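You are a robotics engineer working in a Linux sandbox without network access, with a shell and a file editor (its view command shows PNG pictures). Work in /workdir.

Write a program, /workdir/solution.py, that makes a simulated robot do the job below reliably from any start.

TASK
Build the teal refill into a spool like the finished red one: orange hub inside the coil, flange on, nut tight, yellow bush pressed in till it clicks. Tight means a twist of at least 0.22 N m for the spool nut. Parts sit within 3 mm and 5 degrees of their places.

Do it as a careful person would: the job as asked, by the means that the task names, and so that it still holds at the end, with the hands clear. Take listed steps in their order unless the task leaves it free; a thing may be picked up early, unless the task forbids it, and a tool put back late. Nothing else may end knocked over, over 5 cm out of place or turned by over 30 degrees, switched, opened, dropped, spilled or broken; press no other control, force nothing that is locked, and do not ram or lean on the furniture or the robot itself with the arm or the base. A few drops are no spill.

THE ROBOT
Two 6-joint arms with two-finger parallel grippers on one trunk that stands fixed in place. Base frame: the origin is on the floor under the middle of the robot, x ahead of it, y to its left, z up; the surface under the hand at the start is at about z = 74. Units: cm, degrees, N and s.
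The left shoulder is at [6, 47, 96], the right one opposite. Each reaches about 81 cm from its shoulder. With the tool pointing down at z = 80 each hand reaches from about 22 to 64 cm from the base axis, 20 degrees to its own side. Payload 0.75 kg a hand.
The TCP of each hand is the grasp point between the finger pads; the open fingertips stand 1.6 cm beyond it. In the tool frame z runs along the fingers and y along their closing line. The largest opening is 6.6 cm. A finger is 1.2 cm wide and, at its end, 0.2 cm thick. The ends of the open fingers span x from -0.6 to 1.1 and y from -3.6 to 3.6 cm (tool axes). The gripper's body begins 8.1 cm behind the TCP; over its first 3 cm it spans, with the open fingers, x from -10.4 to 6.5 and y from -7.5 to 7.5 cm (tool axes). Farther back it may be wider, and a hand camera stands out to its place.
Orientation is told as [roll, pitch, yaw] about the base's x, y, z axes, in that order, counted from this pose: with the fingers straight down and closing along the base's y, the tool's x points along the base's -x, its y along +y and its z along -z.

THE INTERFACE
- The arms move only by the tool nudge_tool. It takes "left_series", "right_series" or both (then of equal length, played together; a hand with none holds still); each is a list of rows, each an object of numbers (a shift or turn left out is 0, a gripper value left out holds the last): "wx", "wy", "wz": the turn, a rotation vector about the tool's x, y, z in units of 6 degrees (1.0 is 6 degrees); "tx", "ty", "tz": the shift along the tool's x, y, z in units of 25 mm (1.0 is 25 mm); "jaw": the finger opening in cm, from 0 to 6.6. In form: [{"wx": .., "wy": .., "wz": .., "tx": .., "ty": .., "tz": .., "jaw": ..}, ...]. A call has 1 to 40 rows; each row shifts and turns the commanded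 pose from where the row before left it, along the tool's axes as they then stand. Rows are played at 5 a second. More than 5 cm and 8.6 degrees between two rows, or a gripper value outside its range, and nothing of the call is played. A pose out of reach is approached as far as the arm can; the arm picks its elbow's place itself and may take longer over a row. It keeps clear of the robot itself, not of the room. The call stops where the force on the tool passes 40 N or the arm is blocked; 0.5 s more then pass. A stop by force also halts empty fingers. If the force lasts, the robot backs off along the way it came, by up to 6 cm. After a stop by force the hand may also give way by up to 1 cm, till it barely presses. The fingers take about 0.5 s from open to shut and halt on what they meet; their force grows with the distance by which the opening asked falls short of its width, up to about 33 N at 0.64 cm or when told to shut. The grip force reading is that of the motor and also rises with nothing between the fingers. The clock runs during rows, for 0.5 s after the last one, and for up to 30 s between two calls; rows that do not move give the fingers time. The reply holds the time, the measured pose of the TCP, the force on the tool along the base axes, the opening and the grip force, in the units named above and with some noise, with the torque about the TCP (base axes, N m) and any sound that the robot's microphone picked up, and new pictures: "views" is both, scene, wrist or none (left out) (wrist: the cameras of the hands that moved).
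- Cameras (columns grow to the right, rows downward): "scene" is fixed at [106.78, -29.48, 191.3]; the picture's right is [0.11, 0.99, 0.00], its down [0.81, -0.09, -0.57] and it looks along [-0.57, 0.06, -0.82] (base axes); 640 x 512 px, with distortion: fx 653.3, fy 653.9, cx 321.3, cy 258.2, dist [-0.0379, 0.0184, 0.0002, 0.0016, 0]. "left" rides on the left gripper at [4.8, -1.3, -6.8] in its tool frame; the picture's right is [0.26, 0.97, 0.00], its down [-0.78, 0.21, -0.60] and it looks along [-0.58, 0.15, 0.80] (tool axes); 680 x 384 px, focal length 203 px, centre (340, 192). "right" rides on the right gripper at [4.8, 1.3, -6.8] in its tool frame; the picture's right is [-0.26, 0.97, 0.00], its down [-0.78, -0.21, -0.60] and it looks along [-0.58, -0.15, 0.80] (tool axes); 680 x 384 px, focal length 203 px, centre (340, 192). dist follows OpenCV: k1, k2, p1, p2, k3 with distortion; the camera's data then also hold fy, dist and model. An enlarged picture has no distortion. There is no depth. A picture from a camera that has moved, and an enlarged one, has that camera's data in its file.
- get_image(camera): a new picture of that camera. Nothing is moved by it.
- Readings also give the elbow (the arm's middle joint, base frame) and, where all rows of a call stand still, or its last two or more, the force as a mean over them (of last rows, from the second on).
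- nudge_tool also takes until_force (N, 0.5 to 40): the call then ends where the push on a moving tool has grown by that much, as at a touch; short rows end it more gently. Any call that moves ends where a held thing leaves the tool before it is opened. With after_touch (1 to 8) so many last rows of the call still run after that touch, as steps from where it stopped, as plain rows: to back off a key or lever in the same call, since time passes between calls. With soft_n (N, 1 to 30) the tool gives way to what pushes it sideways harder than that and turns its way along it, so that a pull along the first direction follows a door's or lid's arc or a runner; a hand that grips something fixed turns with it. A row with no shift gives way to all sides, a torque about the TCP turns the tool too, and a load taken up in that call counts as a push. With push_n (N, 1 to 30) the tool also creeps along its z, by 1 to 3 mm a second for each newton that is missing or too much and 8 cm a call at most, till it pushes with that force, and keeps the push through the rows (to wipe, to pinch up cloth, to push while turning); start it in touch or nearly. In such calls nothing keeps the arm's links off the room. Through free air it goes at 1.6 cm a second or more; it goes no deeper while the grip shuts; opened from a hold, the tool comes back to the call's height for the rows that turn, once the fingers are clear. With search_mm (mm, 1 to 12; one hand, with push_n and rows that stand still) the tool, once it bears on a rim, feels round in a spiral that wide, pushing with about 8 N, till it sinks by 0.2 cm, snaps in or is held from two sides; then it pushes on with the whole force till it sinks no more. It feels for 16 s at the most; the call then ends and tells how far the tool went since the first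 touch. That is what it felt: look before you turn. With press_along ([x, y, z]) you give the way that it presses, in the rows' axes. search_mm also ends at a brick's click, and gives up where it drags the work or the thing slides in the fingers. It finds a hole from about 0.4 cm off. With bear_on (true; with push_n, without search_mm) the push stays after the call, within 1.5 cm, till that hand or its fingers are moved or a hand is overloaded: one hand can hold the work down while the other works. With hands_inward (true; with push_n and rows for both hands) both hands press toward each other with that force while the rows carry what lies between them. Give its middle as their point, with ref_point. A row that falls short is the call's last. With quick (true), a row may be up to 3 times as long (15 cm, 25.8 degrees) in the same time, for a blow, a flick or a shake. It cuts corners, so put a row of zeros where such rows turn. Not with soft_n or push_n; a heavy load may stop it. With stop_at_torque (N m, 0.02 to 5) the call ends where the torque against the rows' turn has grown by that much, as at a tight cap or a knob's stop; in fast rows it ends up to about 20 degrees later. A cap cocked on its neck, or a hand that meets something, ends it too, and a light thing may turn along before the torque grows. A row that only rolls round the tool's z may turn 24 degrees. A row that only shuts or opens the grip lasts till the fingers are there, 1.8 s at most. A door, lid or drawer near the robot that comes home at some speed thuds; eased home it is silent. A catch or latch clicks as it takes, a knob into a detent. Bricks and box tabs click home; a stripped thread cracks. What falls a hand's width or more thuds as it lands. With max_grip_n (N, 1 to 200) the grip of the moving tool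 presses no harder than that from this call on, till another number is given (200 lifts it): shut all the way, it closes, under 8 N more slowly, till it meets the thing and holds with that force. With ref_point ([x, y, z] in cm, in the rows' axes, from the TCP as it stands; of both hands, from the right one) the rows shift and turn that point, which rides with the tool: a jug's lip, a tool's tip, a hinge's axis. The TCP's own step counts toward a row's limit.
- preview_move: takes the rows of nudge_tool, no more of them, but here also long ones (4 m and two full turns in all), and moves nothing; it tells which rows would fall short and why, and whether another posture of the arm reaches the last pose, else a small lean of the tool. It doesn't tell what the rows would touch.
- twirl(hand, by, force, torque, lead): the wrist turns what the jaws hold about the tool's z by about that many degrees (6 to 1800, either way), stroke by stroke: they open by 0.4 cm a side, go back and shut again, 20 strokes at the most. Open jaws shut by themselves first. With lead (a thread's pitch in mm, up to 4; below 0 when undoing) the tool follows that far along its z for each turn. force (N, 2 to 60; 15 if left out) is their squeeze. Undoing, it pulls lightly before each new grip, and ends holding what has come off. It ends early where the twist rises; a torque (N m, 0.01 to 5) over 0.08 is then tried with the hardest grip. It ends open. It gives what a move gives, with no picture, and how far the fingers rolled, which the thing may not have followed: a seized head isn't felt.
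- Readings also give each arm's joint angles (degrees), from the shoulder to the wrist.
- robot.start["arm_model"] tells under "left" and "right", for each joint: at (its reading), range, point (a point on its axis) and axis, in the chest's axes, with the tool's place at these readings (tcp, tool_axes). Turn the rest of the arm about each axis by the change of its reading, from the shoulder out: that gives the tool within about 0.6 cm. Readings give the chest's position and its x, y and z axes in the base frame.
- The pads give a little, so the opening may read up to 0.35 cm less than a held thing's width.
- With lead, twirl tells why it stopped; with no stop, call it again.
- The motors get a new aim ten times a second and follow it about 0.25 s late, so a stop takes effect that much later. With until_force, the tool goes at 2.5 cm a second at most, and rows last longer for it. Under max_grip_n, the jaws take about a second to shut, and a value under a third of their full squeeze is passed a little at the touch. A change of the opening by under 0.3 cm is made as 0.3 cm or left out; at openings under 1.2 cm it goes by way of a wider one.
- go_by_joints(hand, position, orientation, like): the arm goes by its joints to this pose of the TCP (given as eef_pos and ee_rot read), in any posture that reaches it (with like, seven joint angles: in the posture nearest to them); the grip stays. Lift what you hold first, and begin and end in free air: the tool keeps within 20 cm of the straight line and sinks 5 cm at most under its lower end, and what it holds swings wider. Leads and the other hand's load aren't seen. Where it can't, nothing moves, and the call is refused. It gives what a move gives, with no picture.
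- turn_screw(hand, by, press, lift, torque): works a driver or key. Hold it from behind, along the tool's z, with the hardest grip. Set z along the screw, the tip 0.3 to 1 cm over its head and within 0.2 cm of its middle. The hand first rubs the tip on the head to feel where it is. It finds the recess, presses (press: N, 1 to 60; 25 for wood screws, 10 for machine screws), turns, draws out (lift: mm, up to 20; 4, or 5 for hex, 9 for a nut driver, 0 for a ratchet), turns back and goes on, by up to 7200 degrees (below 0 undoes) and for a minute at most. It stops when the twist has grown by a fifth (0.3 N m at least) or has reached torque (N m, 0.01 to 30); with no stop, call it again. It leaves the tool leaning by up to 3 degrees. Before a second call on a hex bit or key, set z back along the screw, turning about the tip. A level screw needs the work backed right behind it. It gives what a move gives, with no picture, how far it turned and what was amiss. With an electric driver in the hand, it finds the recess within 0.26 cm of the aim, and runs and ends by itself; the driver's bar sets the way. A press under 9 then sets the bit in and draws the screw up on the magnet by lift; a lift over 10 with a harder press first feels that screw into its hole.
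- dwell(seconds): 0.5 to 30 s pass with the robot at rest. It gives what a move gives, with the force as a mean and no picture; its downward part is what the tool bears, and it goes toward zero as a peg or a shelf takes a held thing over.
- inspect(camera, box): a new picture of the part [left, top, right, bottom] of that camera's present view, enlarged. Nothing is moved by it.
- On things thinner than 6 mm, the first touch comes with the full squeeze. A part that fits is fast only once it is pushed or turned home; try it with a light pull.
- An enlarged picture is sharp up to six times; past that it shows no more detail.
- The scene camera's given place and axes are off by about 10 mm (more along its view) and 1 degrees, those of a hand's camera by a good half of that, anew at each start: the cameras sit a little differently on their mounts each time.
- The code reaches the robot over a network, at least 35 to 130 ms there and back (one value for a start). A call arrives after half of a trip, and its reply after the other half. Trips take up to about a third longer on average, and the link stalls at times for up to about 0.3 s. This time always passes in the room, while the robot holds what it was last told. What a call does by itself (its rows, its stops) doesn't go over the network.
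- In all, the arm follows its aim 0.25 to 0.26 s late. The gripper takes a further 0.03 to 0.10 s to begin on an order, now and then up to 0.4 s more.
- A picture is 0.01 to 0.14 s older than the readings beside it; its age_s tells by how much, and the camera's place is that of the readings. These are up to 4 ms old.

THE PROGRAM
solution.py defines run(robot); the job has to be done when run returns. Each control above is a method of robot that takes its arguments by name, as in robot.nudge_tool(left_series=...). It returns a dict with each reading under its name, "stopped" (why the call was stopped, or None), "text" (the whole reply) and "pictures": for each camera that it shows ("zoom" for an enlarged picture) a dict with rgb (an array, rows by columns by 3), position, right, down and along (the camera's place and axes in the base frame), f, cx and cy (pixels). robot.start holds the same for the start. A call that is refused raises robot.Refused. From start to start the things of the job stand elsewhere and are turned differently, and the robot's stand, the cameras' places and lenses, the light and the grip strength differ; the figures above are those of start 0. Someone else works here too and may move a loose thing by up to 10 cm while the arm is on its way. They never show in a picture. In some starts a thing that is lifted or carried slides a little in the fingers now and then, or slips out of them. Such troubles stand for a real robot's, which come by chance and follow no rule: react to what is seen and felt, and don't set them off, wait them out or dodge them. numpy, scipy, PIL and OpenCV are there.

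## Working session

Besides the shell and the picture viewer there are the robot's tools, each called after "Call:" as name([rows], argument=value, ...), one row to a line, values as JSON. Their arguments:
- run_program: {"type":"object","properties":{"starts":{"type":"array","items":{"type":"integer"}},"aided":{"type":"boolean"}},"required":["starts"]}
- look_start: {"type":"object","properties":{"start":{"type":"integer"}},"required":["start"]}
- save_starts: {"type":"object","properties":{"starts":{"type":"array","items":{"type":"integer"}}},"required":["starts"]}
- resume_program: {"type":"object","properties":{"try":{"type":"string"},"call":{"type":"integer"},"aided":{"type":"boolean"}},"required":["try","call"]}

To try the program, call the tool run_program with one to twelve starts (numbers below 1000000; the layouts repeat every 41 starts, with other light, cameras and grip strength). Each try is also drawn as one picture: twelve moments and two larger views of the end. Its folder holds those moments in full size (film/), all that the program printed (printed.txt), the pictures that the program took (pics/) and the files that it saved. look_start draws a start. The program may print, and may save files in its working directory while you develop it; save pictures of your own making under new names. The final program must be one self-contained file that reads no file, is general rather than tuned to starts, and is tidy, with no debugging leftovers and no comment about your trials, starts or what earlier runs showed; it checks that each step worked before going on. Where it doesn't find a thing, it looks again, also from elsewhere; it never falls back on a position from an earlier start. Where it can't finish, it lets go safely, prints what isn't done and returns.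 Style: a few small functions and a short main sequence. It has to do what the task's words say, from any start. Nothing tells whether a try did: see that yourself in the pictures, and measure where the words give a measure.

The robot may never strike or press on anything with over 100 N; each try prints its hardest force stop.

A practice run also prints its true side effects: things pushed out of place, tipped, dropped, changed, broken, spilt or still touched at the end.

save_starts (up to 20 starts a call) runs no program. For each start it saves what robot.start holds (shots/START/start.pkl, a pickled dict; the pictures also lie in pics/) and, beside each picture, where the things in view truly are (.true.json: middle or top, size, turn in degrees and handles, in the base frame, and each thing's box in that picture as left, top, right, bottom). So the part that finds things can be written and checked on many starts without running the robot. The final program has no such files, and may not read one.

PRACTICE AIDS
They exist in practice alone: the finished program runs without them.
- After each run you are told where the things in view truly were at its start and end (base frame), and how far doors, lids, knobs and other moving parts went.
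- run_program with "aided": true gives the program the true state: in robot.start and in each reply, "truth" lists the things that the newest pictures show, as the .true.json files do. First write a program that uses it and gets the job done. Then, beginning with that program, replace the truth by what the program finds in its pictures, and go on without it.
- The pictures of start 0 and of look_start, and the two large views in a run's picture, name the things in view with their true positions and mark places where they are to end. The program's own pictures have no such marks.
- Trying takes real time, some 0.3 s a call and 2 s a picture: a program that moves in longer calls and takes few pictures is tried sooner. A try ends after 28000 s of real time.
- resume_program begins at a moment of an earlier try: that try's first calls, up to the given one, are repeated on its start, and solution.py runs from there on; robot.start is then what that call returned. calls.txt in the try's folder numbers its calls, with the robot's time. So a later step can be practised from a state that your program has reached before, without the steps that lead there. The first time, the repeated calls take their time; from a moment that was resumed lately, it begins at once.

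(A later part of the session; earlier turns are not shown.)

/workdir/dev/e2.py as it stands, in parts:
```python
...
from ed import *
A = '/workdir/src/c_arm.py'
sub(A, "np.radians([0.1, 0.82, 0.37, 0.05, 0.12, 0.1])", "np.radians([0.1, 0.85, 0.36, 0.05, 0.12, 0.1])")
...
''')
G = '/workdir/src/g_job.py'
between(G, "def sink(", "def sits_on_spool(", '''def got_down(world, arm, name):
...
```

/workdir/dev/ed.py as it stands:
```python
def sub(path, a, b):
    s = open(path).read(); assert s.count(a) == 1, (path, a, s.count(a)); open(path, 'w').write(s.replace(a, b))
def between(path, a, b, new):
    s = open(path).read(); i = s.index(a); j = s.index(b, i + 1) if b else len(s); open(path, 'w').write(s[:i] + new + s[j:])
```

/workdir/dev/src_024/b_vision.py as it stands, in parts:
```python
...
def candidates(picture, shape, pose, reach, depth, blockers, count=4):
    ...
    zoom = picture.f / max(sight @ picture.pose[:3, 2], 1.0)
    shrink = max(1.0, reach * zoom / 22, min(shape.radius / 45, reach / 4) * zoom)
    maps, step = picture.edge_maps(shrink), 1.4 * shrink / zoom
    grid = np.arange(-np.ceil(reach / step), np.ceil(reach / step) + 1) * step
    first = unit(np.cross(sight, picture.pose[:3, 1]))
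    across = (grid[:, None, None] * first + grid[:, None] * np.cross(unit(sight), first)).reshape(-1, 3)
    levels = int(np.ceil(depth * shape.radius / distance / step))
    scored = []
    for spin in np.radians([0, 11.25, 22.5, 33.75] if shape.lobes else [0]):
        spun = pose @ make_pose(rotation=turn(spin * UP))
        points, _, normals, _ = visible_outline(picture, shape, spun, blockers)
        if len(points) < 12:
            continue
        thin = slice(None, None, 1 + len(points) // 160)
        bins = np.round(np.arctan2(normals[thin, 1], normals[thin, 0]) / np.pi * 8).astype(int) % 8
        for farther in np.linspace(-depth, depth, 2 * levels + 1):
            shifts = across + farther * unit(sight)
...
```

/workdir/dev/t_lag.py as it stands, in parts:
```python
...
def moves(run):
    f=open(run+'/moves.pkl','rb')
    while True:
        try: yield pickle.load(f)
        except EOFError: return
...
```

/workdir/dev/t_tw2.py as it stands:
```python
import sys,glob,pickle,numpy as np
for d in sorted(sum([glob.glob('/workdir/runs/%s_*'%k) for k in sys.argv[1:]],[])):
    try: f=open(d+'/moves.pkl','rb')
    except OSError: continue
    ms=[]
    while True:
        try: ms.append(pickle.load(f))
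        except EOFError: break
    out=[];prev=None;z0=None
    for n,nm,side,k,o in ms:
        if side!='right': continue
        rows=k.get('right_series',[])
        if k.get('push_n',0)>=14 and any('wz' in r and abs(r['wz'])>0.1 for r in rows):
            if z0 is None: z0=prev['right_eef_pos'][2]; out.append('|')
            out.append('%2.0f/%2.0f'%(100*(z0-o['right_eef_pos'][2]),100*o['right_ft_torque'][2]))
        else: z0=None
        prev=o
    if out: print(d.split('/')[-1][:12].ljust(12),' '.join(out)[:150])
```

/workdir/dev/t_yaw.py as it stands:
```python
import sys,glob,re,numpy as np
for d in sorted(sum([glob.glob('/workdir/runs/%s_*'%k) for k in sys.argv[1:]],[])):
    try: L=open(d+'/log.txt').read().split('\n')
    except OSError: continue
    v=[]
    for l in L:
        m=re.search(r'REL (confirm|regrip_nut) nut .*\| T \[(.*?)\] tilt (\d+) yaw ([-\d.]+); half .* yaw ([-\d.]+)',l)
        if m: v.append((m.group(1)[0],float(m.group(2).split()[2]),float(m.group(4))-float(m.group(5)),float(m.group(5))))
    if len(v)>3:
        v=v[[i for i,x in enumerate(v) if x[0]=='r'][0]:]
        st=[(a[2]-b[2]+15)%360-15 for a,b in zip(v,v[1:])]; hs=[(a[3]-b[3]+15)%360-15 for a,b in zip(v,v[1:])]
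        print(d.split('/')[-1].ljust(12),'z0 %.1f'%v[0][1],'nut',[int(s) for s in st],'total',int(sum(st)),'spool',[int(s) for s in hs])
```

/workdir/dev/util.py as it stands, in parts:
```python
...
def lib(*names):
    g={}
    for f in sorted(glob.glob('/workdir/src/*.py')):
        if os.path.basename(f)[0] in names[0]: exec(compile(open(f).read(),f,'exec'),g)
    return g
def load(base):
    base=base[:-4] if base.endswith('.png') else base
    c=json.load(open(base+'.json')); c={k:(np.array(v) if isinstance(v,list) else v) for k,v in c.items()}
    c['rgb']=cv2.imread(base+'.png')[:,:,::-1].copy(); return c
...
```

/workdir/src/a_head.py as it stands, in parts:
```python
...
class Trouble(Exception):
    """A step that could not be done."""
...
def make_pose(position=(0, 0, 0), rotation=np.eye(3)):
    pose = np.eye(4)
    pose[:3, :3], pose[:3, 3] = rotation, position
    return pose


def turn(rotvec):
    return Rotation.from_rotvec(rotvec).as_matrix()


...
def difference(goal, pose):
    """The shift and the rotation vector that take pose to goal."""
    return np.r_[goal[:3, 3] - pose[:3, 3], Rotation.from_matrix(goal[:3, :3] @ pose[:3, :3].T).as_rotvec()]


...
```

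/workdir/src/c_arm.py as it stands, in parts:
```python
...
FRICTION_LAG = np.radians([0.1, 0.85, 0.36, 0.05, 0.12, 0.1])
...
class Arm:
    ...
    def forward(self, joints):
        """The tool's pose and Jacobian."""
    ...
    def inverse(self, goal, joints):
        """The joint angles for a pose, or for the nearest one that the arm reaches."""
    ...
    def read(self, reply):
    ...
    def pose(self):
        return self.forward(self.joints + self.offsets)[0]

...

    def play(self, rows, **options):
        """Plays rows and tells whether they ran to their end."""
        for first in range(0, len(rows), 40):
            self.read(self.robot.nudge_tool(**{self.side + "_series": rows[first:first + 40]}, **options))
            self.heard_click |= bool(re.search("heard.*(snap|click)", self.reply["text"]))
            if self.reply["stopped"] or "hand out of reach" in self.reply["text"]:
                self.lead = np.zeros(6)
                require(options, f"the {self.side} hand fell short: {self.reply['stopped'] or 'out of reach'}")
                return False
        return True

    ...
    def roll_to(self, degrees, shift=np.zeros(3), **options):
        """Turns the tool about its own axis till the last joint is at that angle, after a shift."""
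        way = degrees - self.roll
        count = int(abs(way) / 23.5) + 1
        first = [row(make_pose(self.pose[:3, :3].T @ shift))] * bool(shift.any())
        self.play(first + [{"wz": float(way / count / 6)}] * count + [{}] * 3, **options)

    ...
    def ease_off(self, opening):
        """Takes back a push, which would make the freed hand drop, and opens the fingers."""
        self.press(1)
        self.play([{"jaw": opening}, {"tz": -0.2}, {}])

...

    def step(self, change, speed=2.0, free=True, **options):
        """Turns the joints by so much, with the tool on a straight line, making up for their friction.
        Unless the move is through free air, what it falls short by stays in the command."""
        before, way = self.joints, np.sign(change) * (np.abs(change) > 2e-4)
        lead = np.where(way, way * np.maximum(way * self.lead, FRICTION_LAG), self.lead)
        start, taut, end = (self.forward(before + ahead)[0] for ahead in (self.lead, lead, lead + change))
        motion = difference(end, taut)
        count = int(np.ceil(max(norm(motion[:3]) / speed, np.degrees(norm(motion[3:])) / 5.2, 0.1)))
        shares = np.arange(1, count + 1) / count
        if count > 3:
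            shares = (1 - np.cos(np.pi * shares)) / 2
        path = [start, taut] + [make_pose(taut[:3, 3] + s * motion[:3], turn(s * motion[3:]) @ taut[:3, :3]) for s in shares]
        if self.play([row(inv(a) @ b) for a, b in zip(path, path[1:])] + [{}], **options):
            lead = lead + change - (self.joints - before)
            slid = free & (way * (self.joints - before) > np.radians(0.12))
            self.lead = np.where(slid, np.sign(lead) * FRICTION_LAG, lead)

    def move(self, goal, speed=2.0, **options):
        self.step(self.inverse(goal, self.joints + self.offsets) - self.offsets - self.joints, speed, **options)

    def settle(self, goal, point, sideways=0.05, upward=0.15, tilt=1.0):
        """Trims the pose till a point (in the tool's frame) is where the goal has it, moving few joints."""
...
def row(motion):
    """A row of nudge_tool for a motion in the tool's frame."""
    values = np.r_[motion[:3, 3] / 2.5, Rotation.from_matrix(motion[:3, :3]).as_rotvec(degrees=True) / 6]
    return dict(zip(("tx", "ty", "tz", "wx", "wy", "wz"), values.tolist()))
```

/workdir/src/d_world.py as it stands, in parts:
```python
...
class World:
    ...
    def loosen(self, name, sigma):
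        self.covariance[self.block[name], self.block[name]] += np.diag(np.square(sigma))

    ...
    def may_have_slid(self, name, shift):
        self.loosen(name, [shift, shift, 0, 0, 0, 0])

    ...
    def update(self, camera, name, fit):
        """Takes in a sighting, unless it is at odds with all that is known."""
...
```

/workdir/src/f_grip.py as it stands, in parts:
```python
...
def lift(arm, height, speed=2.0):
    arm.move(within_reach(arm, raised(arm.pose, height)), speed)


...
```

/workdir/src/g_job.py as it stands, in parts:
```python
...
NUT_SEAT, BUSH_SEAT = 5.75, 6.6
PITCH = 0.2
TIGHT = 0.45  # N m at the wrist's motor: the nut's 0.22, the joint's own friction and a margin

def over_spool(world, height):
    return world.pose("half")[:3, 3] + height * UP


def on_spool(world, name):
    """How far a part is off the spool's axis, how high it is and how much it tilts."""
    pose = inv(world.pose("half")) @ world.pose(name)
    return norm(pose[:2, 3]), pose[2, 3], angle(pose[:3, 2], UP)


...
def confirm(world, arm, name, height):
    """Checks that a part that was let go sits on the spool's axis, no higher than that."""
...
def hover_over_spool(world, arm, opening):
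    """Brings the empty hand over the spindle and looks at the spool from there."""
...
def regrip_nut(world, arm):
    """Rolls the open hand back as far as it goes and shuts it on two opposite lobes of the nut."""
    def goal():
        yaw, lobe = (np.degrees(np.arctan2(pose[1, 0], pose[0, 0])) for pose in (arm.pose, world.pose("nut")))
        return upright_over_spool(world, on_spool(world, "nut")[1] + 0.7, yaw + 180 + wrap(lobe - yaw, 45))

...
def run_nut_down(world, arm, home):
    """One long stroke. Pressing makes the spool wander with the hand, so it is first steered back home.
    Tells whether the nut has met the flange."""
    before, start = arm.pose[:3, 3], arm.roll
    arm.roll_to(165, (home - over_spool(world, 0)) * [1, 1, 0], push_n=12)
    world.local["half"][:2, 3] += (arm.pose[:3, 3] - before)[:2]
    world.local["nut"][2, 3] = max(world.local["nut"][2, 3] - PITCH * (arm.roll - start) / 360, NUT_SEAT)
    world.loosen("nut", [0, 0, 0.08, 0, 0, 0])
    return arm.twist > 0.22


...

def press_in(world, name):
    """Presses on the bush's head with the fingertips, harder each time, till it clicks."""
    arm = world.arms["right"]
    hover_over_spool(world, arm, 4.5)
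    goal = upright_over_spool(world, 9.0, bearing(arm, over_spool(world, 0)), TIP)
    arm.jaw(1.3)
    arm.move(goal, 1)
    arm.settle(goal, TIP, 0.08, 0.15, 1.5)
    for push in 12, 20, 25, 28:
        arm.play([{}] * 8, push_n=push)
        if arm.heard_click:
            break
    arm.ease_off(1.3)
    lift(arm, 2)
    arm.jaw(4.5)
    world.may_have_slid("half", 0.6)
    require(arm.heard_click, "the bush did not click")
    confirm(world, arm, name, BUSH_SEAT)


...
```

```bash
cd /workdir && cat > dev/t_lag7.py <<'E'
import pickle,numpy as np
np.set_printoptions(suppress=True,precision=2,linewidth=200)
D=pickle.load(open('/tmp/lag.pkl','rb'))
# change of lead between two successive moves (both slid), against the size of the second move
for j,name in ((0,'base'),(1,'shoulder'),(2,'elbow'),(4,'wpitch')):
    rows=[]
    for a,b in zip(D,D[1:]):
        if a[0]!=b[0] or a[1]!=b[1] or abs(a[8]-b[8])>0.3: continue
        if min(abs(a[4][j]),abs(b[4][j]))>0.12 and abs(a[6]-b[6])<3 and abs(a[7]-b[7])<5:
            s=np.sign(b[4][j]); rows.append((a[4][j]*b[4][j]>0,abs(a[4][j]),abs(b[4][j]),s*(b[5][j]-a[5][j]),b[6]))
    rows=np.array(rows); print(name,len(rows))
    for same in 1,0:
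      for alo,ahi in (0.12,1),(1,99):
        for lo,hi in (0.12,0.4),(0.4,1),(1,3),(3,99):
            m=(rows[:,0]==same)&(rows[:,2]>=lo)&(rows[:,2]<hi)&(rows[:,1]>=alo)&(rows[:,1]<ahi)
            if m.sum()>4: print('  same' if same else '  rev ','prev',alo,'now',lo,m.sum(),np.percentile(rows[m,3],[3,10,50,90,97]))
E
python3 dev/t_lag7.py
```

```text
base 318
  same prev 0.12 now 0.12 58 [-0.23 -0.19 -0.08  0.07  0.12]
  same prev 0.12 now 0.4 9 [-0.32 -0.28 -0.18 -0.04 -0.02]
  same prev 1 now 0.12 36 [-0.25 -0.21 -0.08  0.1   0.17]
  same prev 1 now 0.4 16 [-0.42 -0.34 -0.15  0.04  0.14]
  same prev 1 now 1 5 [-0.23 -0.21 -0.11 -0.05 -0.05]
  same prev 1 now 3 31 [-0.29 -0.23 -0.08  0.12  0.2 ]
  rev  prev 0.12 now 0.12 61 [-0.16  0.02  0.14  0.34  0.4 ]
  rev  prev 0.12 now 3 5 [0.01 0.04 0.11 0.24 0.24]
  rev  prev 1 now 0.12 19 [-0.06  0.01  0.15  0.27  0.35]
  rev  prev 1 now 3 69 [-0.03  0.08  0.22  0.4   0.53]
shoulder 1393
  same prev 0.12 now 0.12 221 [-0.25 -0.19  0.05  0.25  0.43]
  same prev 0.12 now 0.4 312 [-0.3  -0.23 -0.03  0.12  0.24]
  same prev 0.12 now 1 69 [-0.27 -0.19  0.05  0.36  0.45]
  same prev 0.12 now 3 12 [-0.5  -0.45 -0.05  0.24  0.32]
  same prev 1 now 0.12 150 [-0.4  -0.33 -0.14  0.14  0.23]
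  same prev 1 now 0.4 126 [-0.43 -0.27 -0.05  0.15  0.33]
  same prev 1 now 1 160 [-0.37 -0.24 -0.03  0.27  0.52]
  same prev 1 now 3 107 [-1.45 -0.6  -0.13  0.12  0.36]
  rev  prev 0.12 now 0.12 8 [-0.51 -0.48  0.02  1.82  2.1 ]
  rev  prev 0.12 now 0.4 17 [0.01 0.76 1.42 1.61 1.68]
  rev  prev 0.12 now 1 36 [0.62 1.08 1.64 2.06 2.26]
  rev  prev 0.12 now 3 22 [0.94 1.05 1.54 1.79 1.89]
  rev  prev 1 now 0.12 10 [1.19 1.37 1.54 1.95 2.07]
  rev  prev 1 now 0.4 18 [1.04 1.16 1.56 1.91 2.  ]
  rev  prev 1 now 1 54 [1.   1.27 1.65 2.   2.05]
  rev  prev 1 now 3 71 [-0.36 -0.18  1.26  1.78  1.97]
elbow 1516
  same prev 0.12 now 0.12 265 [-0.35 -0.25 -0.08  0.18  0.36]
  same prev 0.12 now 0.4 202 [-0.58 -0.47 -0.18  0.27  0.57]
  same prev 0.12 now 1 105 [-0.68 -0.38  0.09  0.45  0.73]
  same prev 0.12 now 3 18 [-0.78 -0.42  0.22  0.57  0.65]
  same prev 1 now 0.12 122 [-0.5  -0.35 -0.13  0.19  0.41]
  same prev 1 now 0.4 136 [-0.64 -0.48 -0.12  0.21  0.31]
  same prev 1 now 1 82 [-0.71 -0.55 -0.05  0.27  0.59]
  same prev 1 now 3 31 [-0.89 -0.79 -0.26  0.35  0.6 ]
  rev  prev 0.12 now 0.12 123 [-0.33 -0.17  0.5   0.85  1.05]
  rev  prev 0.12 now 0.4 103 [-0.16  0.1   0.46  0.87  0.99]
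  rev  prev 0.12 now 1 57 [-0.17 -0.03  0.45  1.01  1.27]
  rev  prev 0.12 now 3 12 [-0.58 -0.39  0.29  0.76  0.94]
  rev  prev 1 now 0.12 34 [-0.17 -0.15  0.59  1.05  1.16]
  rev  prev 1 now 0.4 51 [-0.1   0.12  0.83  1.34  1.65]
  rev  prev 1 now 1 85 [-0.01  0.21  0.71  1.2   1.36]
  rev  prev 1 now 3 90 [-0.5  -0.39  0.57  1.13  1.37]
wpitch 1933
  same prev 0.12 now 0.12 188 [-0.56 -0.37 -0.13  0.35  0.46]
  same prev 0.12 now 0.4 326 [-0.58 -0.43 -0.04  0.23  0.46]
  same prev 0.12 now 1 118 [-0.6  -0.47 -0.07  0.45  0.61]
  same prev 0.12 now 3 134 [-0.46 -0.31  0.16  0.54  0.7 ]
  same prev 1 now 0.12 155 [-0.39 -0.36 -0.19  0.23  0.41]
  same prev 1 now 0.4 185 [-0.71 -0.63 -0.16  0.22  0.43]
  same prev 1 now 1 103 [-0.53 -0.46 -0.06  0.23  0.39]
  same prev 1 now 3 139 [-0.49 -0.34  0.01  0.4   0.53]
  rev  prev 0.12 now 0.12 91 [-0.52 -0.34 -0.15  0.43  0.68]
  rev  prev 0.12 now 0.4 73 [-0.57 -0.48  0.06  0.51  0.69]
  rev  prev 0.12 now 1 36 [-0.67 -0.3   0.17  0.62  0.94]
  rev  prev 0.12 now 3 70 [-0.4  -0.22  0.17  0.52  0.79]
  rev  prev 1 now 0.12 56 [-0.39 -0.28 -0.14  0.47  0.7 ]
  rev  prev 1 now 0.4 38 [-0.49 -0.34  0.09  0.72  0.8 ]
  rev  prev 1 now 1 109 [-0.27 -0.12  0.25  0.67  1.06]
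  rev  prev 1 now 3 112 [-0.39 -0.18  0.36  0.95  1.33]
```

```bash
cd /workdir && cat > dev/t_lag8.py <<'E'
import sys; sys.path.insert(0,'/workdir/dev')
from util import *
g=lib('abc'); globals().update(g)
data=[]
for d in sorted(sum([glob.glob('/workdir/runs/%s_*'%k) for k in sys.argv[1:]],[])):
    class R: start=pickle.load(open(glob.glob('/workdir/shots/%d/start.pkl'%(int(d.split('start')[-1])%41))[0],'rb'))
    f=open(d+'/moves.pkl','rb'); ms=[]
    while True:
        try: ms.append(pickle.load(f))
        except EOFError: break
    arm=Arm(R,'right'); cmd=None; seg=0
    for n,nm,side,k,o in ms:
        if side!='right': continue
        q0=arm.joints.copy(); arm.read(o); rows=k.get('right_series',[])
        if cmd is None or o['stopped'] or 'push_n' in k: cmd=arm.forward(arm.joints)[0]; qc=arm.joints; seg+=1; continue
        path=[qc]
        for r in rows:
            cmd=cmd@make_pose([2.5*r.get(a,0) for a in ('tx','ty','tz')],turn(np.radians([6*r.get(a,0) for a in ('wx','wy','wz')])))
            qc=arm.inverse(cmd,qc); path.append(qc)
        P=arm.pose
        data.append((d,seg,n,np.degrees(np.array(path)),np.degrees(q0),np.degrees(arm.joints),norm((P[:3,3]-arm.shoulder)[:2]),P[2,3],arm.gap))
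pickle.dump(data,open('/tmp/lag2.pkl','wb'))
E
time python3 dev/t_lag8.py 021 022 023 026; cat > dev/t_lag9.py <<'E'
import pickle,numpy as np
np.set_printoptions(suppress=True,precision=2,linewidth=200)
D=pickle.load(open('/tmp/lag2.pkl','rb'))
for j,name,hf in ((1,'shoulder',lambda R:0.0165*R),(1,'shoulder const',lambda R:0.85),(2,'elbow',lambda R:0.36),(2,'elbow',lambda R:0.45)):
    lead=0; out=[]; prev=None
    for x in D:
        if prev is None or prev[:2]!=x[:2]: lead=0; res=None; cnt=0
        h=hf(x[6])
        for dc in np.diff(x[3][:,j]): lead=np.clip(lead+dc,-h,h)
        r=x[3][-1,j]-x[5][j]-lead; cnt+=1
        mv=x[5][j]-x[4][j]
        if res is not None and cnt>3 and abs(prev[8]-x[8])<0.3 and abs(prev[6]-x[6])<3: out.append((abs(mv),np.sign(mv)*(r-res),len(x[3])-1,x[2],int(x[0].split('start')[-1]),int(x[0].split('/')[-1][:3])))
        res=r; prev=x
    out=np.array(out); print(name)
    for lo,hi in (0,0.12),(0.12,0.4),(0.4,1),(1,3),(3,99):
        m=(out[:,0]>=lo)&(out[:,0]<hi); print('  ',lo,m.sum(),np.percentile(out[m,1],[1,3,10,50,90,97,99]))
    if name=='shoulder': print(out[np.abs(out[:,1])>0.9][:25])
E
python3 dev/t_lag9.py
```

```text
shoulder
   0 834 [-0.47 -0.33 -0.1  -0.03  0.11  0.41  0.59]
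   0.12 468 [-0.38 -0.34 -0.24  0.    0.24  0.44  0.59]
   0.4 535 [-0.44 -0.34 -0.25 -0.03  0.16  0.29  0.4 ]
   1 548 [-0.6  -0.37 -0.24  0.03  0.37  0.59  0.91]
   3 656 [-0.59 -0.47 -0.33 -0.03  0.32  0.51  0.86]
[[  0.08   1.35   6.   153.     0.    21.  ]
 [  0.36   0.99   7.   180.    10.    21.  ]
 [  0.48   1.03   7.   248.    10.    21.  ]
 [  0.12   1.24   6.   276.     4.    21.  ]
 [  5.41   1.     8.   128.    11.    22.  ]
 [  6.57   1.09  11.    93.    17.    23.  ]
 [  4.84   1.13   8.   209.     1.    26.  ]
 [  3.61   0.92   5.   557.     1.    26.  ]
 [  1.24   2.13   5.   139.    18.    26.  ]
 [  2.75   0.91   5.   481.    18.    26.  ]
 [  2.75   0.91   5.   556.    18.    26.  ]
 [  2.46   1.14   5.   476.     2.    26.  ]
 [  0.04   1.14   2.   127.     3.    26.  ]
 [  1.88   1.1    3.   476.     3.    26.  ]
 [  3.33   1.     5.   491.     3.    26.  ]
 [  2.82   0.9    5.   555.     3.    26.  ]
 [  2.7    1.01   5.   620.     3.    26.  ]]
shoulder const
   0 834 [-0.46 -0.28 -0.1  -0.03  0.1   0.4   0.57]
   0.12 468 [-0.38 -0.34 -0.24 -0.    0.23  0.42  0.57]
   0.4 535 [-0.53 -0.41 -0.28 -0.04  0.15  0.35  0.42]
   1 548 [-0.58 -0.4  -0.26  0.04  0.39  0.75  0.88]
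   3 656 [-0.72 -0.55 -0.41 -0.08  0.3   0.48  0.9 ]
elbow
   0 730 [-0.61 -0.37 -0.12 -0.03  0.16  0.33  0.43]
   0.12 737 [-0.38 -0.36 -0.27 -0.1   0.22  0.42  0.63]
   0.4 708 [-0.74 -0.62 -0.47 -0.13  0.27  0.55  0.81]
   1 509 [-0.9  -0.69 -0.5   0.02  0.47  0.72  0.9 ]
   3 357 [-1.03 -0.86 -0.56  0.04  0.54  0.86  1.08]
elbow
   0 730 [-0.55 -0.32 -0.11 -0.03  0.14  0.27  0.36]
   0.12 737 [-0.39 -0.37 -0.29 -0.13  0.17  0.35  0.63]
   0.4 708 [-0.84 -0.69 -0.53 -0.17  0.22  0.43  0.7 ]
   1 509 [-1.02 -0.84 -0.61 -0.05  0.41  0.7   0.89]
   3 357 [-1.14 -0.99 -0.64 -0.03  0.5   0.77  1.09]
real	0m8.945s
user	0m9.059s
sys	0m0.060s
```

```bash
cd /workdir && python3 dev/t_tw.py 021 022 023 026; python3 dev/t_tw2.py 021 022 023 026; python3 dev/t_yaw.py 021 022 023 026
```

```text
021_start0   R49 gf31 -0.32(0.10) -0.51(0.12) -0.44(0.09) -0.31(0.43) H7:-0.65(0.54)
021_start10  R55 gf32 -0.35(0.05) -0.34(0.11) -0.31(0.04) -0.26(0.29) H7:-0.62(0.53)
021_start4   R50 gf32 -0.29(0.04) -0.65(0.03) -0.42(0.00) -0.32(0.36) H4:-0.08(0.55)
021_start7   R53 gf30 -0.29(0.06) -0.67(0.01) -0.43(0.02) -0.39(0.33) H10:-0.65(0.46)
021_start8   R43 gf32 -0.35(-0.01) -0.23(0.05) -0.44(-0.01) -0.25(0.42) H8:-0.43(0.56)
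021_start9   R46 gf30 -0.39(-0.01) -0.27(0.13) -0.47(0.08) -0.28(0.39) H10:-0.49(0.63)
022_start11  R43 gf33 -0.21(-0.11) -0.25(0.04) -0.26(-0.08) -0.39(0.29) H10:-0.37(0.49)
022_start12  R43 gf33 -0.23(0.00) -0.50(0.11) -0.35(0.08) -0.50(0.32) H8:-0.46(0.54)
022_start13  R44 gf31 -0.36(0.06) -0.66(0.09) -0.47(0.00) -0.29(0.36) H6:-0.80(0.51)
022_start15  R54 gf29 -0.29(0.07) -0.50(0.02) -0.36(0.05) -0.58(0.36) H8:-0.41(0.54)
022_start16  R44 gf29 -0.30(0.08) -0.30(0.03) -0.63(0.00) -0.29(0.31) H8:-0.63(0.61)
023_start17  R55 gf32 -0.50(0.04) -0.37(0.10) -0.32(0.04) -0.30(0.30) H9:-0.70(0.50)
023_start18  R48 gf32 -0.31(0.11) -0.27(0.13) -0.25(0.10) -0.43(0.43) H9:-0.65(0.62)
023_start19  R49 gf27 -0.33(0.01) -0.65(0.12) -0.48(0.06) -0.35(0.40) H9:-0.61(0.59)
026_start1   R49 gf30 -0.31(0.13) -0.37(0.21) -0.34(0.12) -0.51(0.39) H7:-0.70(0.56)
026_start18  R48 gf31 -0.41(0.12) -0.32(0.13) -0.29(0.08) -0.51(0.44) H7:-0.48(0.56)
026_start2   R50 gf32 -0.26(0.02) -0.60(0.08) -0.43(0.14) -0.22(0.46) H7:-0.49(0.59)
026_start3   R35 gf31 -0.43(0.23) H11:-1.06(0.28)! -0.69(0.13) -0.38(0.05) H11:-0.57(0.28)!! H11:-0.40(0.33)! H9:-0.74(0.51)!
021_start0   |  5/-3 29/ 1 43/15 55/28 66/24 62/44 65/54
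021_start10  |  5/ 0 21/15 33/25 45/32 50/45 59/53 62/50
021_start4   |  7/10 10/23 10/52  8/55
021_start7   |  7/11 11/34 15/33 23/36 32/45 55/46 63/41 68/35 67/40 65/41
021_start8   |  5/-1 19/ 8 24/27 31/38 37/36 39/41 41/46 43/56
021_start9   | 21/-17 38/ 7 48/24 46/26 50/25 50/31 49/41 50/42 49/46 49/63
022_start11  |  4/-7 21/-3 19/19 23/24 29/25 33/36 36/49 38/35 36/39 37/39
022_start12  | 14/-10 24/15 34/22 40/33 45/32 45/36 45/54 46/54
022_start13  | 12/-4 30/15 49/18 54/30 71/51 80/47
022_start15  |  8/ 2 24/ 0 27/25 31/32 35/42 38/47 39/44 41/54
022_start16  |  8/ 4 13/31 16/36 21/45 33/49 54/43 60/43 63/61
023_start17  | 10/12 22/24 33/34 38/28 50/39 68/33 68/26 70/40 70/50
023_start18  | 17/-6 34/19 46/27 56/36 61/34 60/43 63/48 61/51 65/62
023_start19  |  9/ 6 18/23 25/34 39/40 52/37 58/36 63/37 63/46 61/59
026_start1   | 13/21 23/42 34/45 42/41 63/56 72/46 70/51
026_start18  |  7/ 4 17/ 9 28/33 36/38 40/45 44/47 48/56
026_start2   |  7/-1 10/ 7 24/21 35/19 40/35 45/36 49/59
026_start3   | 45/ 6 59/ 4 81/ 3 103/22 109/ 5 109/23 109/ 5 109/-7 107/22 107/28 | 28/ 6 32/ 3 55/-4 65/17 66/ 9 67/28 67/26 64/-1 66/-5 65/27 | 27/ 6 30/ 4 31/21
021_start0   z0 6.4 nut [302, 321, 305, 155, 1] total 1084 spool [1, 4, 1, 166, 17]
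021_start10  z0 6.4 nut [282, 319, 310, 171, 4] total 1086 spool [5, 0, 1, 149, 15]
021_start4   z0 6.4 nut [292, 283, 294, 215, 3] total 1087 spool [2, 13, 1, 90, 15]
021_start7   z0 6.4 nut [322, 304, 324, 134, 5] total 1089 spool [3, 4, 0, 171, 32]
021_start8   z0 6.4 nut [309, 316, 309, 148, 5] total 1087 spool [3, 1, 1, 171, 19]
021_start9   z0 6.4 nut [297, 321, 306, 159, 0] total 1083 spool [4, 0, 2, 162, 34]
022_start11  z0 6.4 nut [306, 315, 313, 164, 5] total 1103 spool [1, 3, 0, 154, 26]
022_start12  z0 6.4 nut [311, 315, 309, 163, 2] total 1100 spool [1, 5, -2, 159, 23]
022_start13  z0 6.4 nut [318, 315, 306, 145, 2] total 1086 spool [1, 9, -1, 176, 13]
022_start15  z0 6.4 nut [302, 317, 307, 173, 5] total 1104 spool [1, 4, 1, 150, 20]
022_start16  z0 6.4 nut [326, 308, 321, 128, 4] total 1087 spool [2, 2, 2, 174, 25]
023_start17  z0 6.5 nut [331, 307, 321, 139, 4] total 1102 spool [5, 1, 0, 165, 19]
023_start18  z0 6.4 nut [319, 319, 312, 150, 1] total 1101 spool [4, 0, -1, 168, 26]
023_start19  z0 6.4 nut [332, 294, 323, 133, 4] total 1086 spool [1, 13, 1, 171, 32]
026_start1   z0 6.4 nut [326, 305, 320, 130, 4] total 1085 spool [2, 3, 0, 175, 21]
026_start18  z0 6.4 nut [320, 321, 310, 147, -1, 5] total 1102 spool [5, 0, -1, 175, 0, 15]
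026_start2   z0 6.4 nut [300, 317, 308, 158, 4] total 1087 spool [2, 5, -2, 161, 15]
026_start3   z0 6.4 nut [301, 71, 302, 324, 52, 41, 8] total 1099 spool [1, 258, -1, 1, 8, 262, 17]
```

```bash
cd /workdir && grep -n "!!" runs/026_start3/log.txt | cut -c1-260; grep -E "push_n" runs/026_start3/calls.log | grep -E "n1[0-9] " | cut -c1-200; python3 dev/t_tw.py 019 020 018 017 016 015 2>/dev/null | cut -c1-200
```

```text
229:[330]   !! nudge_tool {'push_n': 22} stopped in row 3 (right hand): the force on the tool passed its limit at 40 N (the readings are from after the []
262:[374]   !! nudge_tool {'push_n': 22} stopped in row 3 (right hand): the force on the tool passed its limit at 40 N (the readings are from after the []
266:[377]   !! nudge_tool {'push_n': 12} stopped in row 5 (right hand): the force on the tool passed its limit at 40 N (the readings are from after the []
284:[397]   !! nudge_tool {'push_n': 12} stopped in row 15 (right hand): the force on the tool passed its limit at 176 N (the readings are from after t []
295:[411]   !! nudge_tool {'push_n': 22} stopped in row 3 (right hand): the force on the tool passed its limit at 40 N (the readings are from after the []
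344:[477]   !! nudge_tool {} stopped in row 3 (right hand): the force on the tool passed its limit at 40 N (the readings are from after the []
474:[704]   !! nudge_tool {'push_n': 12}  ['heard: snap']
[312] t382.5 nudge r n18 {'push_n': 12} p[39.45, -37.2, 82.22] r[-0.9, 1.2, -150.0] F[2.5, 0.0, 16.9] T[-0.26, 0.31, 0.23] gap 4.36 gf 30.9
[334] t415.3 nudge r n17 {'push_n': 12} p[40.83, -37.16, 81.48] r[-0.8, 2.9, -153.0] F[-1.3, -2.0, 15.8] T[-0.25, 0.21, 0.21] gap 4.36 gf 31.1
[347] t435.9 nudge r n18 {'push_n': 12} p[39.84, -36.89, 81.95] r[-0.9, 3.3, -150.5] F[-1.4, 0.1, 15.3] T[-0.18, 0.08, 0.13] gap 4.36 gf 30.9
[357] t452.8 nudge r n18 {'push_n': 12} p[39.94, -36.82, 81.96] r[-1.1, 1.7, -150.2] F[0.9, -0.1, 18.4] T[-0.02, 0.4, 0.05] gap 4.37 gf 32.1
[377] t480.4 nudge r n16 {'push_n': 12} p[40.78, -37.04, 81.56] r[-2.8, -1.5, 93.2] F[0.7, 0.8, 1.7] T[0.04, 0.44, -0.09] gap 4.37 gf 31.6
[397] t508.9 nudge r n15 {'push_n': 12} p[40.26, -37.2, 81.74] r[-1.0, 2.1, -151.2] F[1.2, 0.9, 0.7] T[-0.18, -0.47, -0.01] gap 4.36 gf 31.1
018_start0   R48 gf30 -0.54(0.05) -0.67(0.14) -0.64(0.01) H11:-0.78(0.29)
018_start1   R48 gf30 -0.30(0.11) -0.44(0.14) -0.42(0.07) H11:-0.63(0.46) H4:-0.45(0.60)
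018_start2   R51 gf31 -0.51(-0.01) -0.45(0.02) -0.60(0.10) H11:-0.82(0.40)
019_start0   R49 gf31 -0.40(0.02) -0.34(0.05) -0.46(0.10) -0.53(0.33) H9:-0.80(0.52)
019_start2   R50 gf32 -0.39(0.10) -0.41(-0.01) -0.58(0.00) -0.39(0.32) H10:-0.49(0.49)
019_start4   R48 gf32 -0.18(0.01) -0.60(-0.01) -0.46(0.02) -0.31(0.29) H8:-0.37(0.53)
019_start5   R47 gf28 -0.31(0.09) -0.39(0.16) -0.39(0.12) -0.47(0.25) H8:-0.55(0.52)
019_start6   R45 gf32 -0.31(0.12) -0.50(0.10) -0.42(0.13) -0.38(0.46) H8:-0.34(0.61)
019_start7   R52 gf30 -0.41(0.00) -0.52(0.04) -0.57(0.04) -0.43(0.31) H5:-0.25(0.51)
```

```bash
cd /workdir && grep -E "^\[(36[3-9]|37[0-9]|38[0-9]|39[0-9]|40[0-9]|41[0-3])\]" runs/026_start3/calls.log | cut -c1-170; sed -n 266,284p runs/026_start3/log.txt | cut -c1-420 | grep -E "REL|!!"
```

```text
[364] t462.6 nudge r n3  p[39.56, -37.12, 82.06] r[-1.2, -1.1, 160.7] F[-9.4, -2.8, 1.3] T[-0.04, -0.14, 0.1] gap 6.37 gf 0.0
[365] t463.8 nudge r n3  p[39.74, -37.03, 82.12] r[-1.1, -0.8, 159.9] F[-7.5, -2.1, 1.0] T[0.02, -0.04, -0.04] gap 6.37 gf 0.0
[366] t465.2 nudge r n3  p[39.75, -36.99, 82.13] r[-1.2, -0.9, 159.9] F[-7.4, -2.6, 1.1] T[-0.11, -0.21, 0.06] gap 4.41 gf 32.8
[367] t466.6 nudge r n4 {'push_n': 22} p[40.27, -36.94, 81.85] r[-1.9, 0.1, 155.9] F[-9.8, -3.0, 25.5] T[-0.19, 0.38, 0.06] gap 4.36 gf 31.0
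[368] t468.1 nudge r n4 {'push_n': 22} p[40.28, -36.94, 81.81] r[-1.8, 0.0, 151.8] F[-15.0, -4.6, 27.8] T[-0.03, 0.27, 0.03] gap 4.36 gf 30.9
[369] t469.4 nudge r n4 {'push_n': 22} p[40.32, -36.95, 81.58] r[-1.7, -0.2, 147.7] F[-8.6, -3.7, 24.4] T[-0.17, 0.37, -0.04] gap 4.36 gf 31.4
[370] t470.9 nudge r n4 {'push_n': 22} p[40.44, -36.91, 81.48] r[-2.1, -0.2, 144.5] F[-7.5, -2.9, 27.1] T[-0.49, 0.44, 0.17] gap 4.36 gf 30.8
[371] t472.3 nudge r n4 {'push_n': 22} p[40.48, -36.9, 81.47] r[-2.0, -0.1, 140.5] F[-6.0, -3.2, 26.3] T[-0.34, 0.59, 0.09] gap 4.36 gf 30.4
[372] t473.7 nudge r n4 {'push_n': 22} p[40.49, -36.91, 81.46] r[-2.0, -0.2, 137.4] F[-6.8, -2.9, 26.0] T[-0.68, 0.46, 0.28] gap 4.36 gf 30.8
[373] t475.1 nudge r n4 {'push_n': 22} p[40.49, -36.92, 81.46] r[-2.0, -0.3, 134.0] F[-6.8, -3.6, 25.0] T[-0.85, 0.59, 0.26] gap 4.36 gf 31.7
[374] t476.1 nudge r n4 {'push_n': 22} p[40.49, -36.91, 81.49] r[-2.0, -0.4, 132.2] F[0.5, 0.3, 3.9] T[-0.22, -0.18, -0.01] gap 4.36 gf 31.1
[375] t477.5 nudge r n4 {'push_n': 22} p[40.92, -36.91, 81.47] r[-3.0, 0.2, 129.0] F[-8.4, -3.1, 32.1] T[-0.92, 1.33, -0.05] gap 4.37 gf 31.4
[376] t478.9 nudge r n4 {'push_n': 22} p[40.96, -36.92, 81.48] r[-3.1, 0.1, 127.1] F[-11.7, -3.7, 24.8] T[-0.75, 0.72, 0.27] gap 4.37 gf 31.0
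[377] t480.4 nudge r n16 {'push_n': 12} p[40.78, -37.04, 81.56] r[-2.8, -1.5, 93.2] F[0.7, 0.8, 1.7] T[0.04, 0.44, -0.09] gap 4.37 gf 31.6
[378] t482.2 nudge r n6 {'push_n': 1} p[40.78, -37.04, 81.57] r[-2.8, -1.5, 93.4] F[0.2, 0.4, 7.2] T[-0.04, 0.84, -0.13] gap 4.37 gf 31.7
[379] t483.6 nudge r n3  p[40.84, -37.02, 81.65] r[-2.8, -1.5, 93.9] F[2.6, 1.6, -2.8] T[-0.04, -0.27, 0.06] gap 6.37 gf 0.1
[380] t485.4 nudge r n6  p[40.74, -37.04, 81.64] r[-2.3, 1.9, 162.4] F[5.2, 1.2, -1.6] T[-0.03, 0.28, -0.06] gap 6.37 gf 0.0
[384] t488.4 nudge r n6  p[40.09, -36.75, 82.04] r[-0.8, -1.5, 145.7] F[-9.2, -2.8, 0.5] T[0.0, -0.26, 0.09] gap 6.37 gf 0.1
[385] t489.6 nudge r n3  p[40.34, -36.75, 82.15] r[-1.0, -1.4, 145.6] F[-9.8, -1.3, 2.0] T[-0.01, -0.25, 0.1] gap 6.37 gf 0.0
[386] t491.0 nudge r n3  p[40.36, -36.75, 82.14] r[-1.0, -1.4, 145.6] F[-4.4, -1.3, 3.5] T[-0.1, 0.13, 0.07] gap 4.41 gf 33.4
[387] t492.4 nudge r n4 {'push_n': 22} p[40.81, -36.71, 81.87] r[-1.9, -0.7, 141.8] F[-10.8, -3.2, 26.6] T[-0.29, 0.51, 0.06] gap 4.37 gf 31.4
[388] t493.9 nudge r n4 {'push_n': 22} p[40.95, -36.69, 81.84] r[-2.0, -0.6, 137.7] F[-14.7, -4.7, 25.4] T[-0.05, 0.0, 0.04] gap 4.37 gf 31.4
[389] t495.3 nudge r n4 {'push_n': 22} p[40.96, -36.69, 81.83] r[-2.0, -0.8, 134.1] F[-12.7, -4.0, 26.1] T[-0.41, 0.21, 0.21] gap 4.37 gf 31.8
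[390] t496.7 nudge r n4 {'push_n': 22} p[40.96, -36.7, 81.82] r[-1.8, -0.8, 129.7] F[-5.3, -2.1, 25.8] T[-0.18, 0.38, 0.02] gap 4.37 gf 31.8
[391] t498.1 nudge r n4 {'push_n': 22} p[40.96, -36.71, 81.79] r[-1.8, -1.0, 125.5] F[-11.9, -3.2, 25.9] T[-0.2, 0.55, 0.05] gap 4.37 gf 30.9
[392] t499.5 nudge r n4 {'push_n': 22} p[40.97, -36.73, 81.69] r[-1.6, -1.2, 122.2] F[-9.8, -4.0, 26.8] T[-0.37, 0.43, 0.22] gap 4.37 gf 31.3
[393] t501.0 nudge r n4 {'push_n': 22} p[40.93, -36.75, 81.53] r[-1.4, -1.2, 117.6] F[-9.3, -3.9, 25.7] T[-0.18, 0.53, 0.04] gap 4.36 gf 30.9
[394] t502.4 nudge r n4 {'push_n': 22} p[41.03, -36.72, 81.48] r[-1.6, -1.4, 114.2] F[-7.4, -2.8, 27.0] T[-0.33, 0.54, 0.23] gap 4.36 gf 31.7
[395] t503.9 nudge r n4 {'push_n': 22} p[41.03, -36.73, 81.47] r[-1.5, -1.3, 110.1] F[-6.4, -2.5, 27.1] T[-0.17, 0.73, 0.09] gap 4.36 gf 31.0
[396] t505.3 nudge r n4 {'push_n': 22} p[41.02, -36.73, 81.48] r[-1.4, -1.4, 106.9] F[-7.1, -2.8, 25.1] T[-0.39, 0.43, 0.33] gap 4.36 gf 31.4
[397] t508.9 nudge r n15 {'push_n': 12} p[40.26, -37.2, 81.74] r[-1.0, 2.1, -151.2] F[1.2, 0.9, 0.7] T[-0.18, -0.47, -0.01] gap 4.36 gf 31.1
[398] t510.6 nudge r n6 {'push_n': 1} p[40.25, -37.21, 81.75] r[-1.1, 2.1, -151.1] F[0.1, 0.9, 0.4] T[-0.36, 0.16, 0.04] gap 4.36 gf 31.2
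[399] t512.1 nudge r n3  p[40.23, -37.18, 81.75] r[-1.2, 2.1, -151.0] F[5.8, 2.0, -6.5] T[-0.03, -0.33, 0.08] gap 6.44 gf 0.1
[400] t516.1 nudge r n17  p[40.09, -37.28, 81.84] r[-1.9, 0.2, 160.4] F[3.0, 0.9, -5.0] T[0.0, 0.24, -0.12] gap 6.44 gf 0.1
[404] t518.6 nudge r n3  p[40.13, -37.25, 82.57] r[-2.1, 0.0, 158.3] F[0.6, 0.8, -8.8] T[0.02, -0.27, 0.07] gap 6.44 gf 0.0
[405] t519.8 nudge r n3  p[40.21, -37.41, 82.68] r[-2.0, -0.2, 157.6] F[-8.2, -3.1, -1.4] T[-0.03, -0.33, 0.1] gap 6.44 gf 0.1
[406] t521.0 nudge r n3  p[40.06, -37.42, 82.27] r[-1.6, -0.8, 157.5] F[-8.6, -3.0, 0.6] T[0.06, -0.23, -0.03] gap 6.44 gf 0.1
[407] t522.4 nudge r n3  p[40.07, -37.41, 82.27] r[-1.6, -0.8, 157.5] F[-3.1, -1.6, 2.9] T[-0.15, 0.18, 0.02] gap 4.41 gf 32.9
[408] t523.9 nudge r n4 {'push_n': 22} p[40.46, -37.4, 81.86] r[-2.0, -0.2, 152.8] F[-9.6, -4.5, 24.6] T[-0.13, 0.47, -0.18] gap 4.37 gf 31.9
[409] t525.3 nudge r n4 {'push_n': 22} p[40.7, -37.32, 81.78] r[-2.5, 0.2, 150.5] F[-7.8, -4.4, 27.5] T[-0.37, 0.33, 0.29] gap 4.36 gf 31.6
[410] t526.7 nudge r n4 {'push_n': 22} p[40.74, -37.3, 81.47] r[-2.3, -0.1, 145.9] F[-10.5, -4.3, 24.2] T[-0.3, 0.28, 0.14] gap 4.36 gf 31.5
[411] t527.8 nudge r n4 {'push_n': 22} p[40.83, -37.28, 81.49] r[-2.5, 0.1, 144.6] F[-0.6, 0.9, 2.4] T[-0.34, -0.24, 0.0] gap 4.36 gf 30.7
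[412] t529.2 nudge r n4 {'push_n': 22} p[41.4, -37.02, 81.53] r[-3.9, 1.0, 141.1] F[-7.5, -2.3, 28.9] T[-0.41, 0.48, 0.03] gap 4.37 gf 31.5
[413] t530.6 nudge r n4 {'push_n': 22} p[41.42, -37.02, 81.51] r[-3.9, 0.9, 138.9] F[-12.1, -3.3, 28.7] T[-0.45, 0.46, 0.24] gap 4.37 gf 31.8
[377]   !! nudge_tool {'push_n': 12} stopped in row 5 (right hand): the force on the tool passed its limit at 40 N (the readings are from after the []
[386]   REL regrip_nut nut [-0.03  0.02  5.72] [-0.23 -0.25] | T [0.  0.  5.8] tilt 0 yaw -7.0; half [40.3, -36.6] yaw -85.0
[397]   !! nudge_tool {'push_n': 12} stopped in row 15 (right hand): the force on the tool passed its limit at 176 N (the readings are from after t []
```

```bash
cd /workdir && cp -r src dev/src_026 && cat > /tmp/e.py <<'E'
import sys; sys.path.insert(0,'/workdir/dev')
from ed import *
between('src/c_arm.py','    def step(self','    def move(self','''    def step(self, change, speed=2.0, free=True, **options):
        """Turns the joints by so much, with the tool on a straight line, making up for their friction.
        Unless the move is through free air, what it falls short by stays in the command."""
        before, way = self.joints, np.sign(change) * (np.abs(change) > 2e-4)
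        lag = self.lag(before + change)
        lead = np.where(way, way * np.maximum(way * self.lead, lag), self.lead)
        start, taut, end = (self.forward(before + ahead)[0] for ahead in (self.lead, lead, lead + change))
        motion = difference(end, taut)
        count = int(np.ceil(max(norm(motion[:3]) / speed, np.degrees(norm(motion[3:])) / 5.2, 0.1)))
        shares = np.arange(1, count + 1) / count
        if count > 3:
            shares = (1 - np.cos(np.pi * shares)) / 2
        line = [make_pose(taut[:3, 3] + s * motion[:3], turn(s * motion[3:]) @ taut[:3, :3]) for s in shares]
        course = way * [self.inverse(pose, before + lead + s * change) for pose, s in zip(line, shares)]
        path = [start, taut] + line
        if self.play([row(inv(a) @ b) for a, b in zip(path, path[1:])] + [{}], **options):
            moved, turned_back = self.joints - before, course.max(0) - course[-1]
            slid = free & (way * moved > np.radians(0.12))
            self.lead = np.where(slid, way * np.maximum(lag - turned_back, -lag), lead + change - moved)

''')
sub('src/c_arm.py','''    def play(self''','''    def lag(self, joints):
        """The joints' lags in that posture: the shoulder's grows with the reach."""
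        return FRICTION_LAG * [1, norm((self.forward(joints)[0][:3, 3] - self.shoulder)[:2]) / 51, 1, 1, 1, 1]

    def play(self''')
sub('src/b_vision.py','np.radians([0, 11.25, 22.5, 33.75] if shape.lobes else [0])','np.radians(np.arange(0, 45, 7.5) if shape.lobes else [0])')
sub('src/g_job.py',"TIGHT = 0.45  # N m at the wrist's motor: the nut's 0.22, the joint's own friction and a margin",
"TIGHT = 0.3  # N m at the wrist's motor: the nut's 0.22 and the joint's own friction\nSURE = 0.4  # by so much in all the noisy readings have to pass that")
sub('src/g_job.py','on_spool(world, "nut")[1] + 0.7,','on_spool(world, "nut")[1] + 0.95,')
between('src/g_job.py','    world.local["nut"][2, 3] = max(','def press_in','''    height = world.local["nut"][2, 3] - PITCH * (arm.roll - start) / 360
    world.local["nut"][2, 3] = max(height, NUT_SEAT)
    world.loosen("nut", [0, 0, 0.08, 0, 0, 0])
    return height < NUT_SEAT + (0.08 if arm.twist > 0.22 else -0.12)


def twist_home(arm):
    """Turns in small steps, pressing the spool ever harder on the table so that it takes the twist. Ends before
    the fingers, which slide under that push, reach the flange. Tells by how much in all the twists passed TIGHT."""
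    floor, surplus = arm.pose[2, 3] - 0.62, 0.0
    for push in [14, 16, 18, 20] + [22] * 7:
        arm.roll_to(arm.roll + 4, push_n=push)
        if arm.pose[2, 3] < floor:
            break
        surplus += max(arm.twist - TIGHT, 0)
        if surplus > SURE:
            break
    return surplus


def tighten(world, name):
    arm = world.arms["right"]
    hover_over_spool(world, arm, 6.4)
    home, seated, surpluses = over_spool(world, 0), False, []
    for _ in range(12):
        regrip_nut(world, arm)
        if seated:
            surpluses.append(twist_home(arm))
        seated = surpluses[-1] > 0 if seated else run_nut_down(world, arm, home)
        arm.ease_off(6.4)
        if sum(surpluses) > SURE:
            lift(arm, 3)
            arm.roll_to(0)
            world.may_have_slid("half", 0.5)
            return confirm(world, arm, name, NUT_SEAT)
    raise Trouble("the nut does not get tight")


''')
E
python3 /tmp/e.py && dev/build.sh abcdefg dev/debug.py
```

```text
(no output)
```

Call:
run_program(starts=[3,17,13,6], aided=true)

```text
start 3: the program ran to its end; ended at 427 s after 345 calls; force stops 0; side effects: none; picture: runs/030_start3/film.png
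truly, at the start (base frame, cm): empty spool half middle [37.0, -37.8, 77.8], turned 178.0 degrees; teal refill coil middle [44.0, -19.5, 75.8], turned 41.0 degrees; orange hub middle [42.3, -2.5, 76.7], turned -89.0 degrees; top flange middle [38.6, -61.7, 74.9], turned -115.0 degrees; spool nut middle [35.0, -2.7, 75.1], turned -89.0 degrees; yellow bush middle [29.6, -2.9, 75.5], turned -89.0 degrees; purple parts tray middle [36.8, -2.7, 74.7], turned -89.0 degrees
truly, at the end (base frame, cm): empty spool half middle [40.2, -37.0, 77.8], turned 21.0 degrees; teal refill coil middle [40.2, -37.1, 76.2], turned -132.0 degrees; orange hub middle [40.2, -37.1, 77.3], turned 81.0 degrees; top flange middle [40.1, -37.1, 78.9], turned 132.0 degrees; spool nut middle [40.2, -37.0, 80.5], turned 67.0 degrees; yellow bush middle [40.2, -37.0, 81.6], turned -137.0 degrees; purple parts tray middle [36.6, -2.8, 74.7], turned -88.0 degrees; finished red spool middle [62.1, -46.6, 78.3], turned -97.0 degrees

start 17: the program ran to its end; ended at 645 s after 499 calls; force stops 0; side effects: none; picture: runs/030_start17/film.png
truly, at the start (base frame, cm): empty spool half middle [50.4, -17.5, 77.8], turned 21.0 degrees; teal refill coil middle [57.7, 1.1, 75.8], turned -173.0 degrees; orange hub middle [57.3, 17.0, 76.7], turned -93.0 degrees; top flange middle [46.0, -40.3, 74.9], turned 67.0 degrees; spool nut middle [50.0, 17.3, 75.1], turned -93.0 degrees; yellow bush middle [44.6, 17.6, 75.5], turned -93.0 degrees; purple parts tray middle [51.8, 17.2, 74.7], turned -93.0 degrees
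truly, at the end (base frame, cm): empty spool half middle [52.1, -16.5, 77.8], turned -173.0 degrees; teal refill coil middle [52.2, -16.5, 76.2], turned -37.0 degrees; orange hub middle [52.2, -16.5, 77.3], turned 24.0 degrees; top flange middle [52.1, -16.5, 78.9], turned -91.0 degrees; spool nut middle [52.1, -16.5, 80.5], turned 6.0 degrees; yellow bush middle [52.1, -16.5, 81.6], turned -123.0 degrees; purple parts tray middle [51.9, 17.2, 74.7], turned -93.0 degrees

start 13: the program ran to its end; ended at 490 s after 412 calls; force stops 0; side effects: none; picture: runs/030_start13/film.png
truly, at the start (base frame, cm): empty spool half middle [46.7, -32.3, 77.8], turned 162.0 degrees; teal refill coil middle [40.1, -11.4, 75.8], turned 84.0 degrees; orange hub middle [47.8, 7.3, 76.7], turned -82.0 degrees; top flange middle [37.9, -54.4, 74.9], turned -124.0 degrees; spool nut middle [40.6, 6.4, 75.1], turned -82.0 degrees; yellow bush middle [35.2, 5.6, 75.5], turned -82.0 degrees; purple parts tray middle [42.3, 6.6, 74.7], turned -82.0 degrees
truly, at the end (base frame, cm): empty spool half middle [50.6, -30.1, 77.8], turned -71.0 degrees; teal refill coil middle [50.6, -30.2, 76.2], turned -171.0 degrees; orange hub middle [50.6, -30.1, 77.3], turned -27.0 degrees; top flange middle [50.6, -30.2, 78.9], turned 50.0 degrees; spool nut middle [50.6, -30.1, 80.5], turned 0.0 degrees; yellow bush middle [50.6, -30.1, 81.6], turned -144.0 degrees; purple parts tray middle [42.4, 6.6, 74.7], turned -83.0 degrees

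start 6: the program ran to its end; ended at 527 s after 413 calls; force stops 0; side effects: none; picture: runs/030_start6/film.png
truly, at the start (base frame, cm): empty spool half middle [47.0, -30.2, 77.8], turned -88.0 degrees; teal refill coil middle [37.5, -9.8, 75.8], turned 151.0 degrees; orange hub middle [48.2, 6.7, 76.7], turned -87.0 degrees; top flange middle [49.7, -50.6, 74.9], turned 126.0 degrees; spool nut middle [41.0, 6.4, 75.1], turned -87.0 degrees; yellow bush middle [35.6, 6.1, 75.5], turned -87.0 degrees; purple parts tray middle [42.8, 6.4, 74.7], turned -87.0 degrees
truly, at the end (base frame, cm): empty spool half middle [49.8, -30.0, 77.8], turned 132.0 degrees; teal refill coil middle [49.8, -30.0, 76.2], turned -18.0 degrees; orange hub middle [49.8, -30.0, 77.3], turned 73.0 degrees; top flange middle [49.8, -30.0, 78.9], turned 20.0 degrees; spool nut middle [49.8, -30.0, 80.5], turned 89.0 degrees; yellow bush middle [49.8, -30.0, 81.6], turned -134.0 degrees; purple parts tray middle [42.8, 6.4, 74.7], turned -87.0 degrees; finished red spool middle [69.5, -30.9, 78.3], turned -95.0 degrees
```

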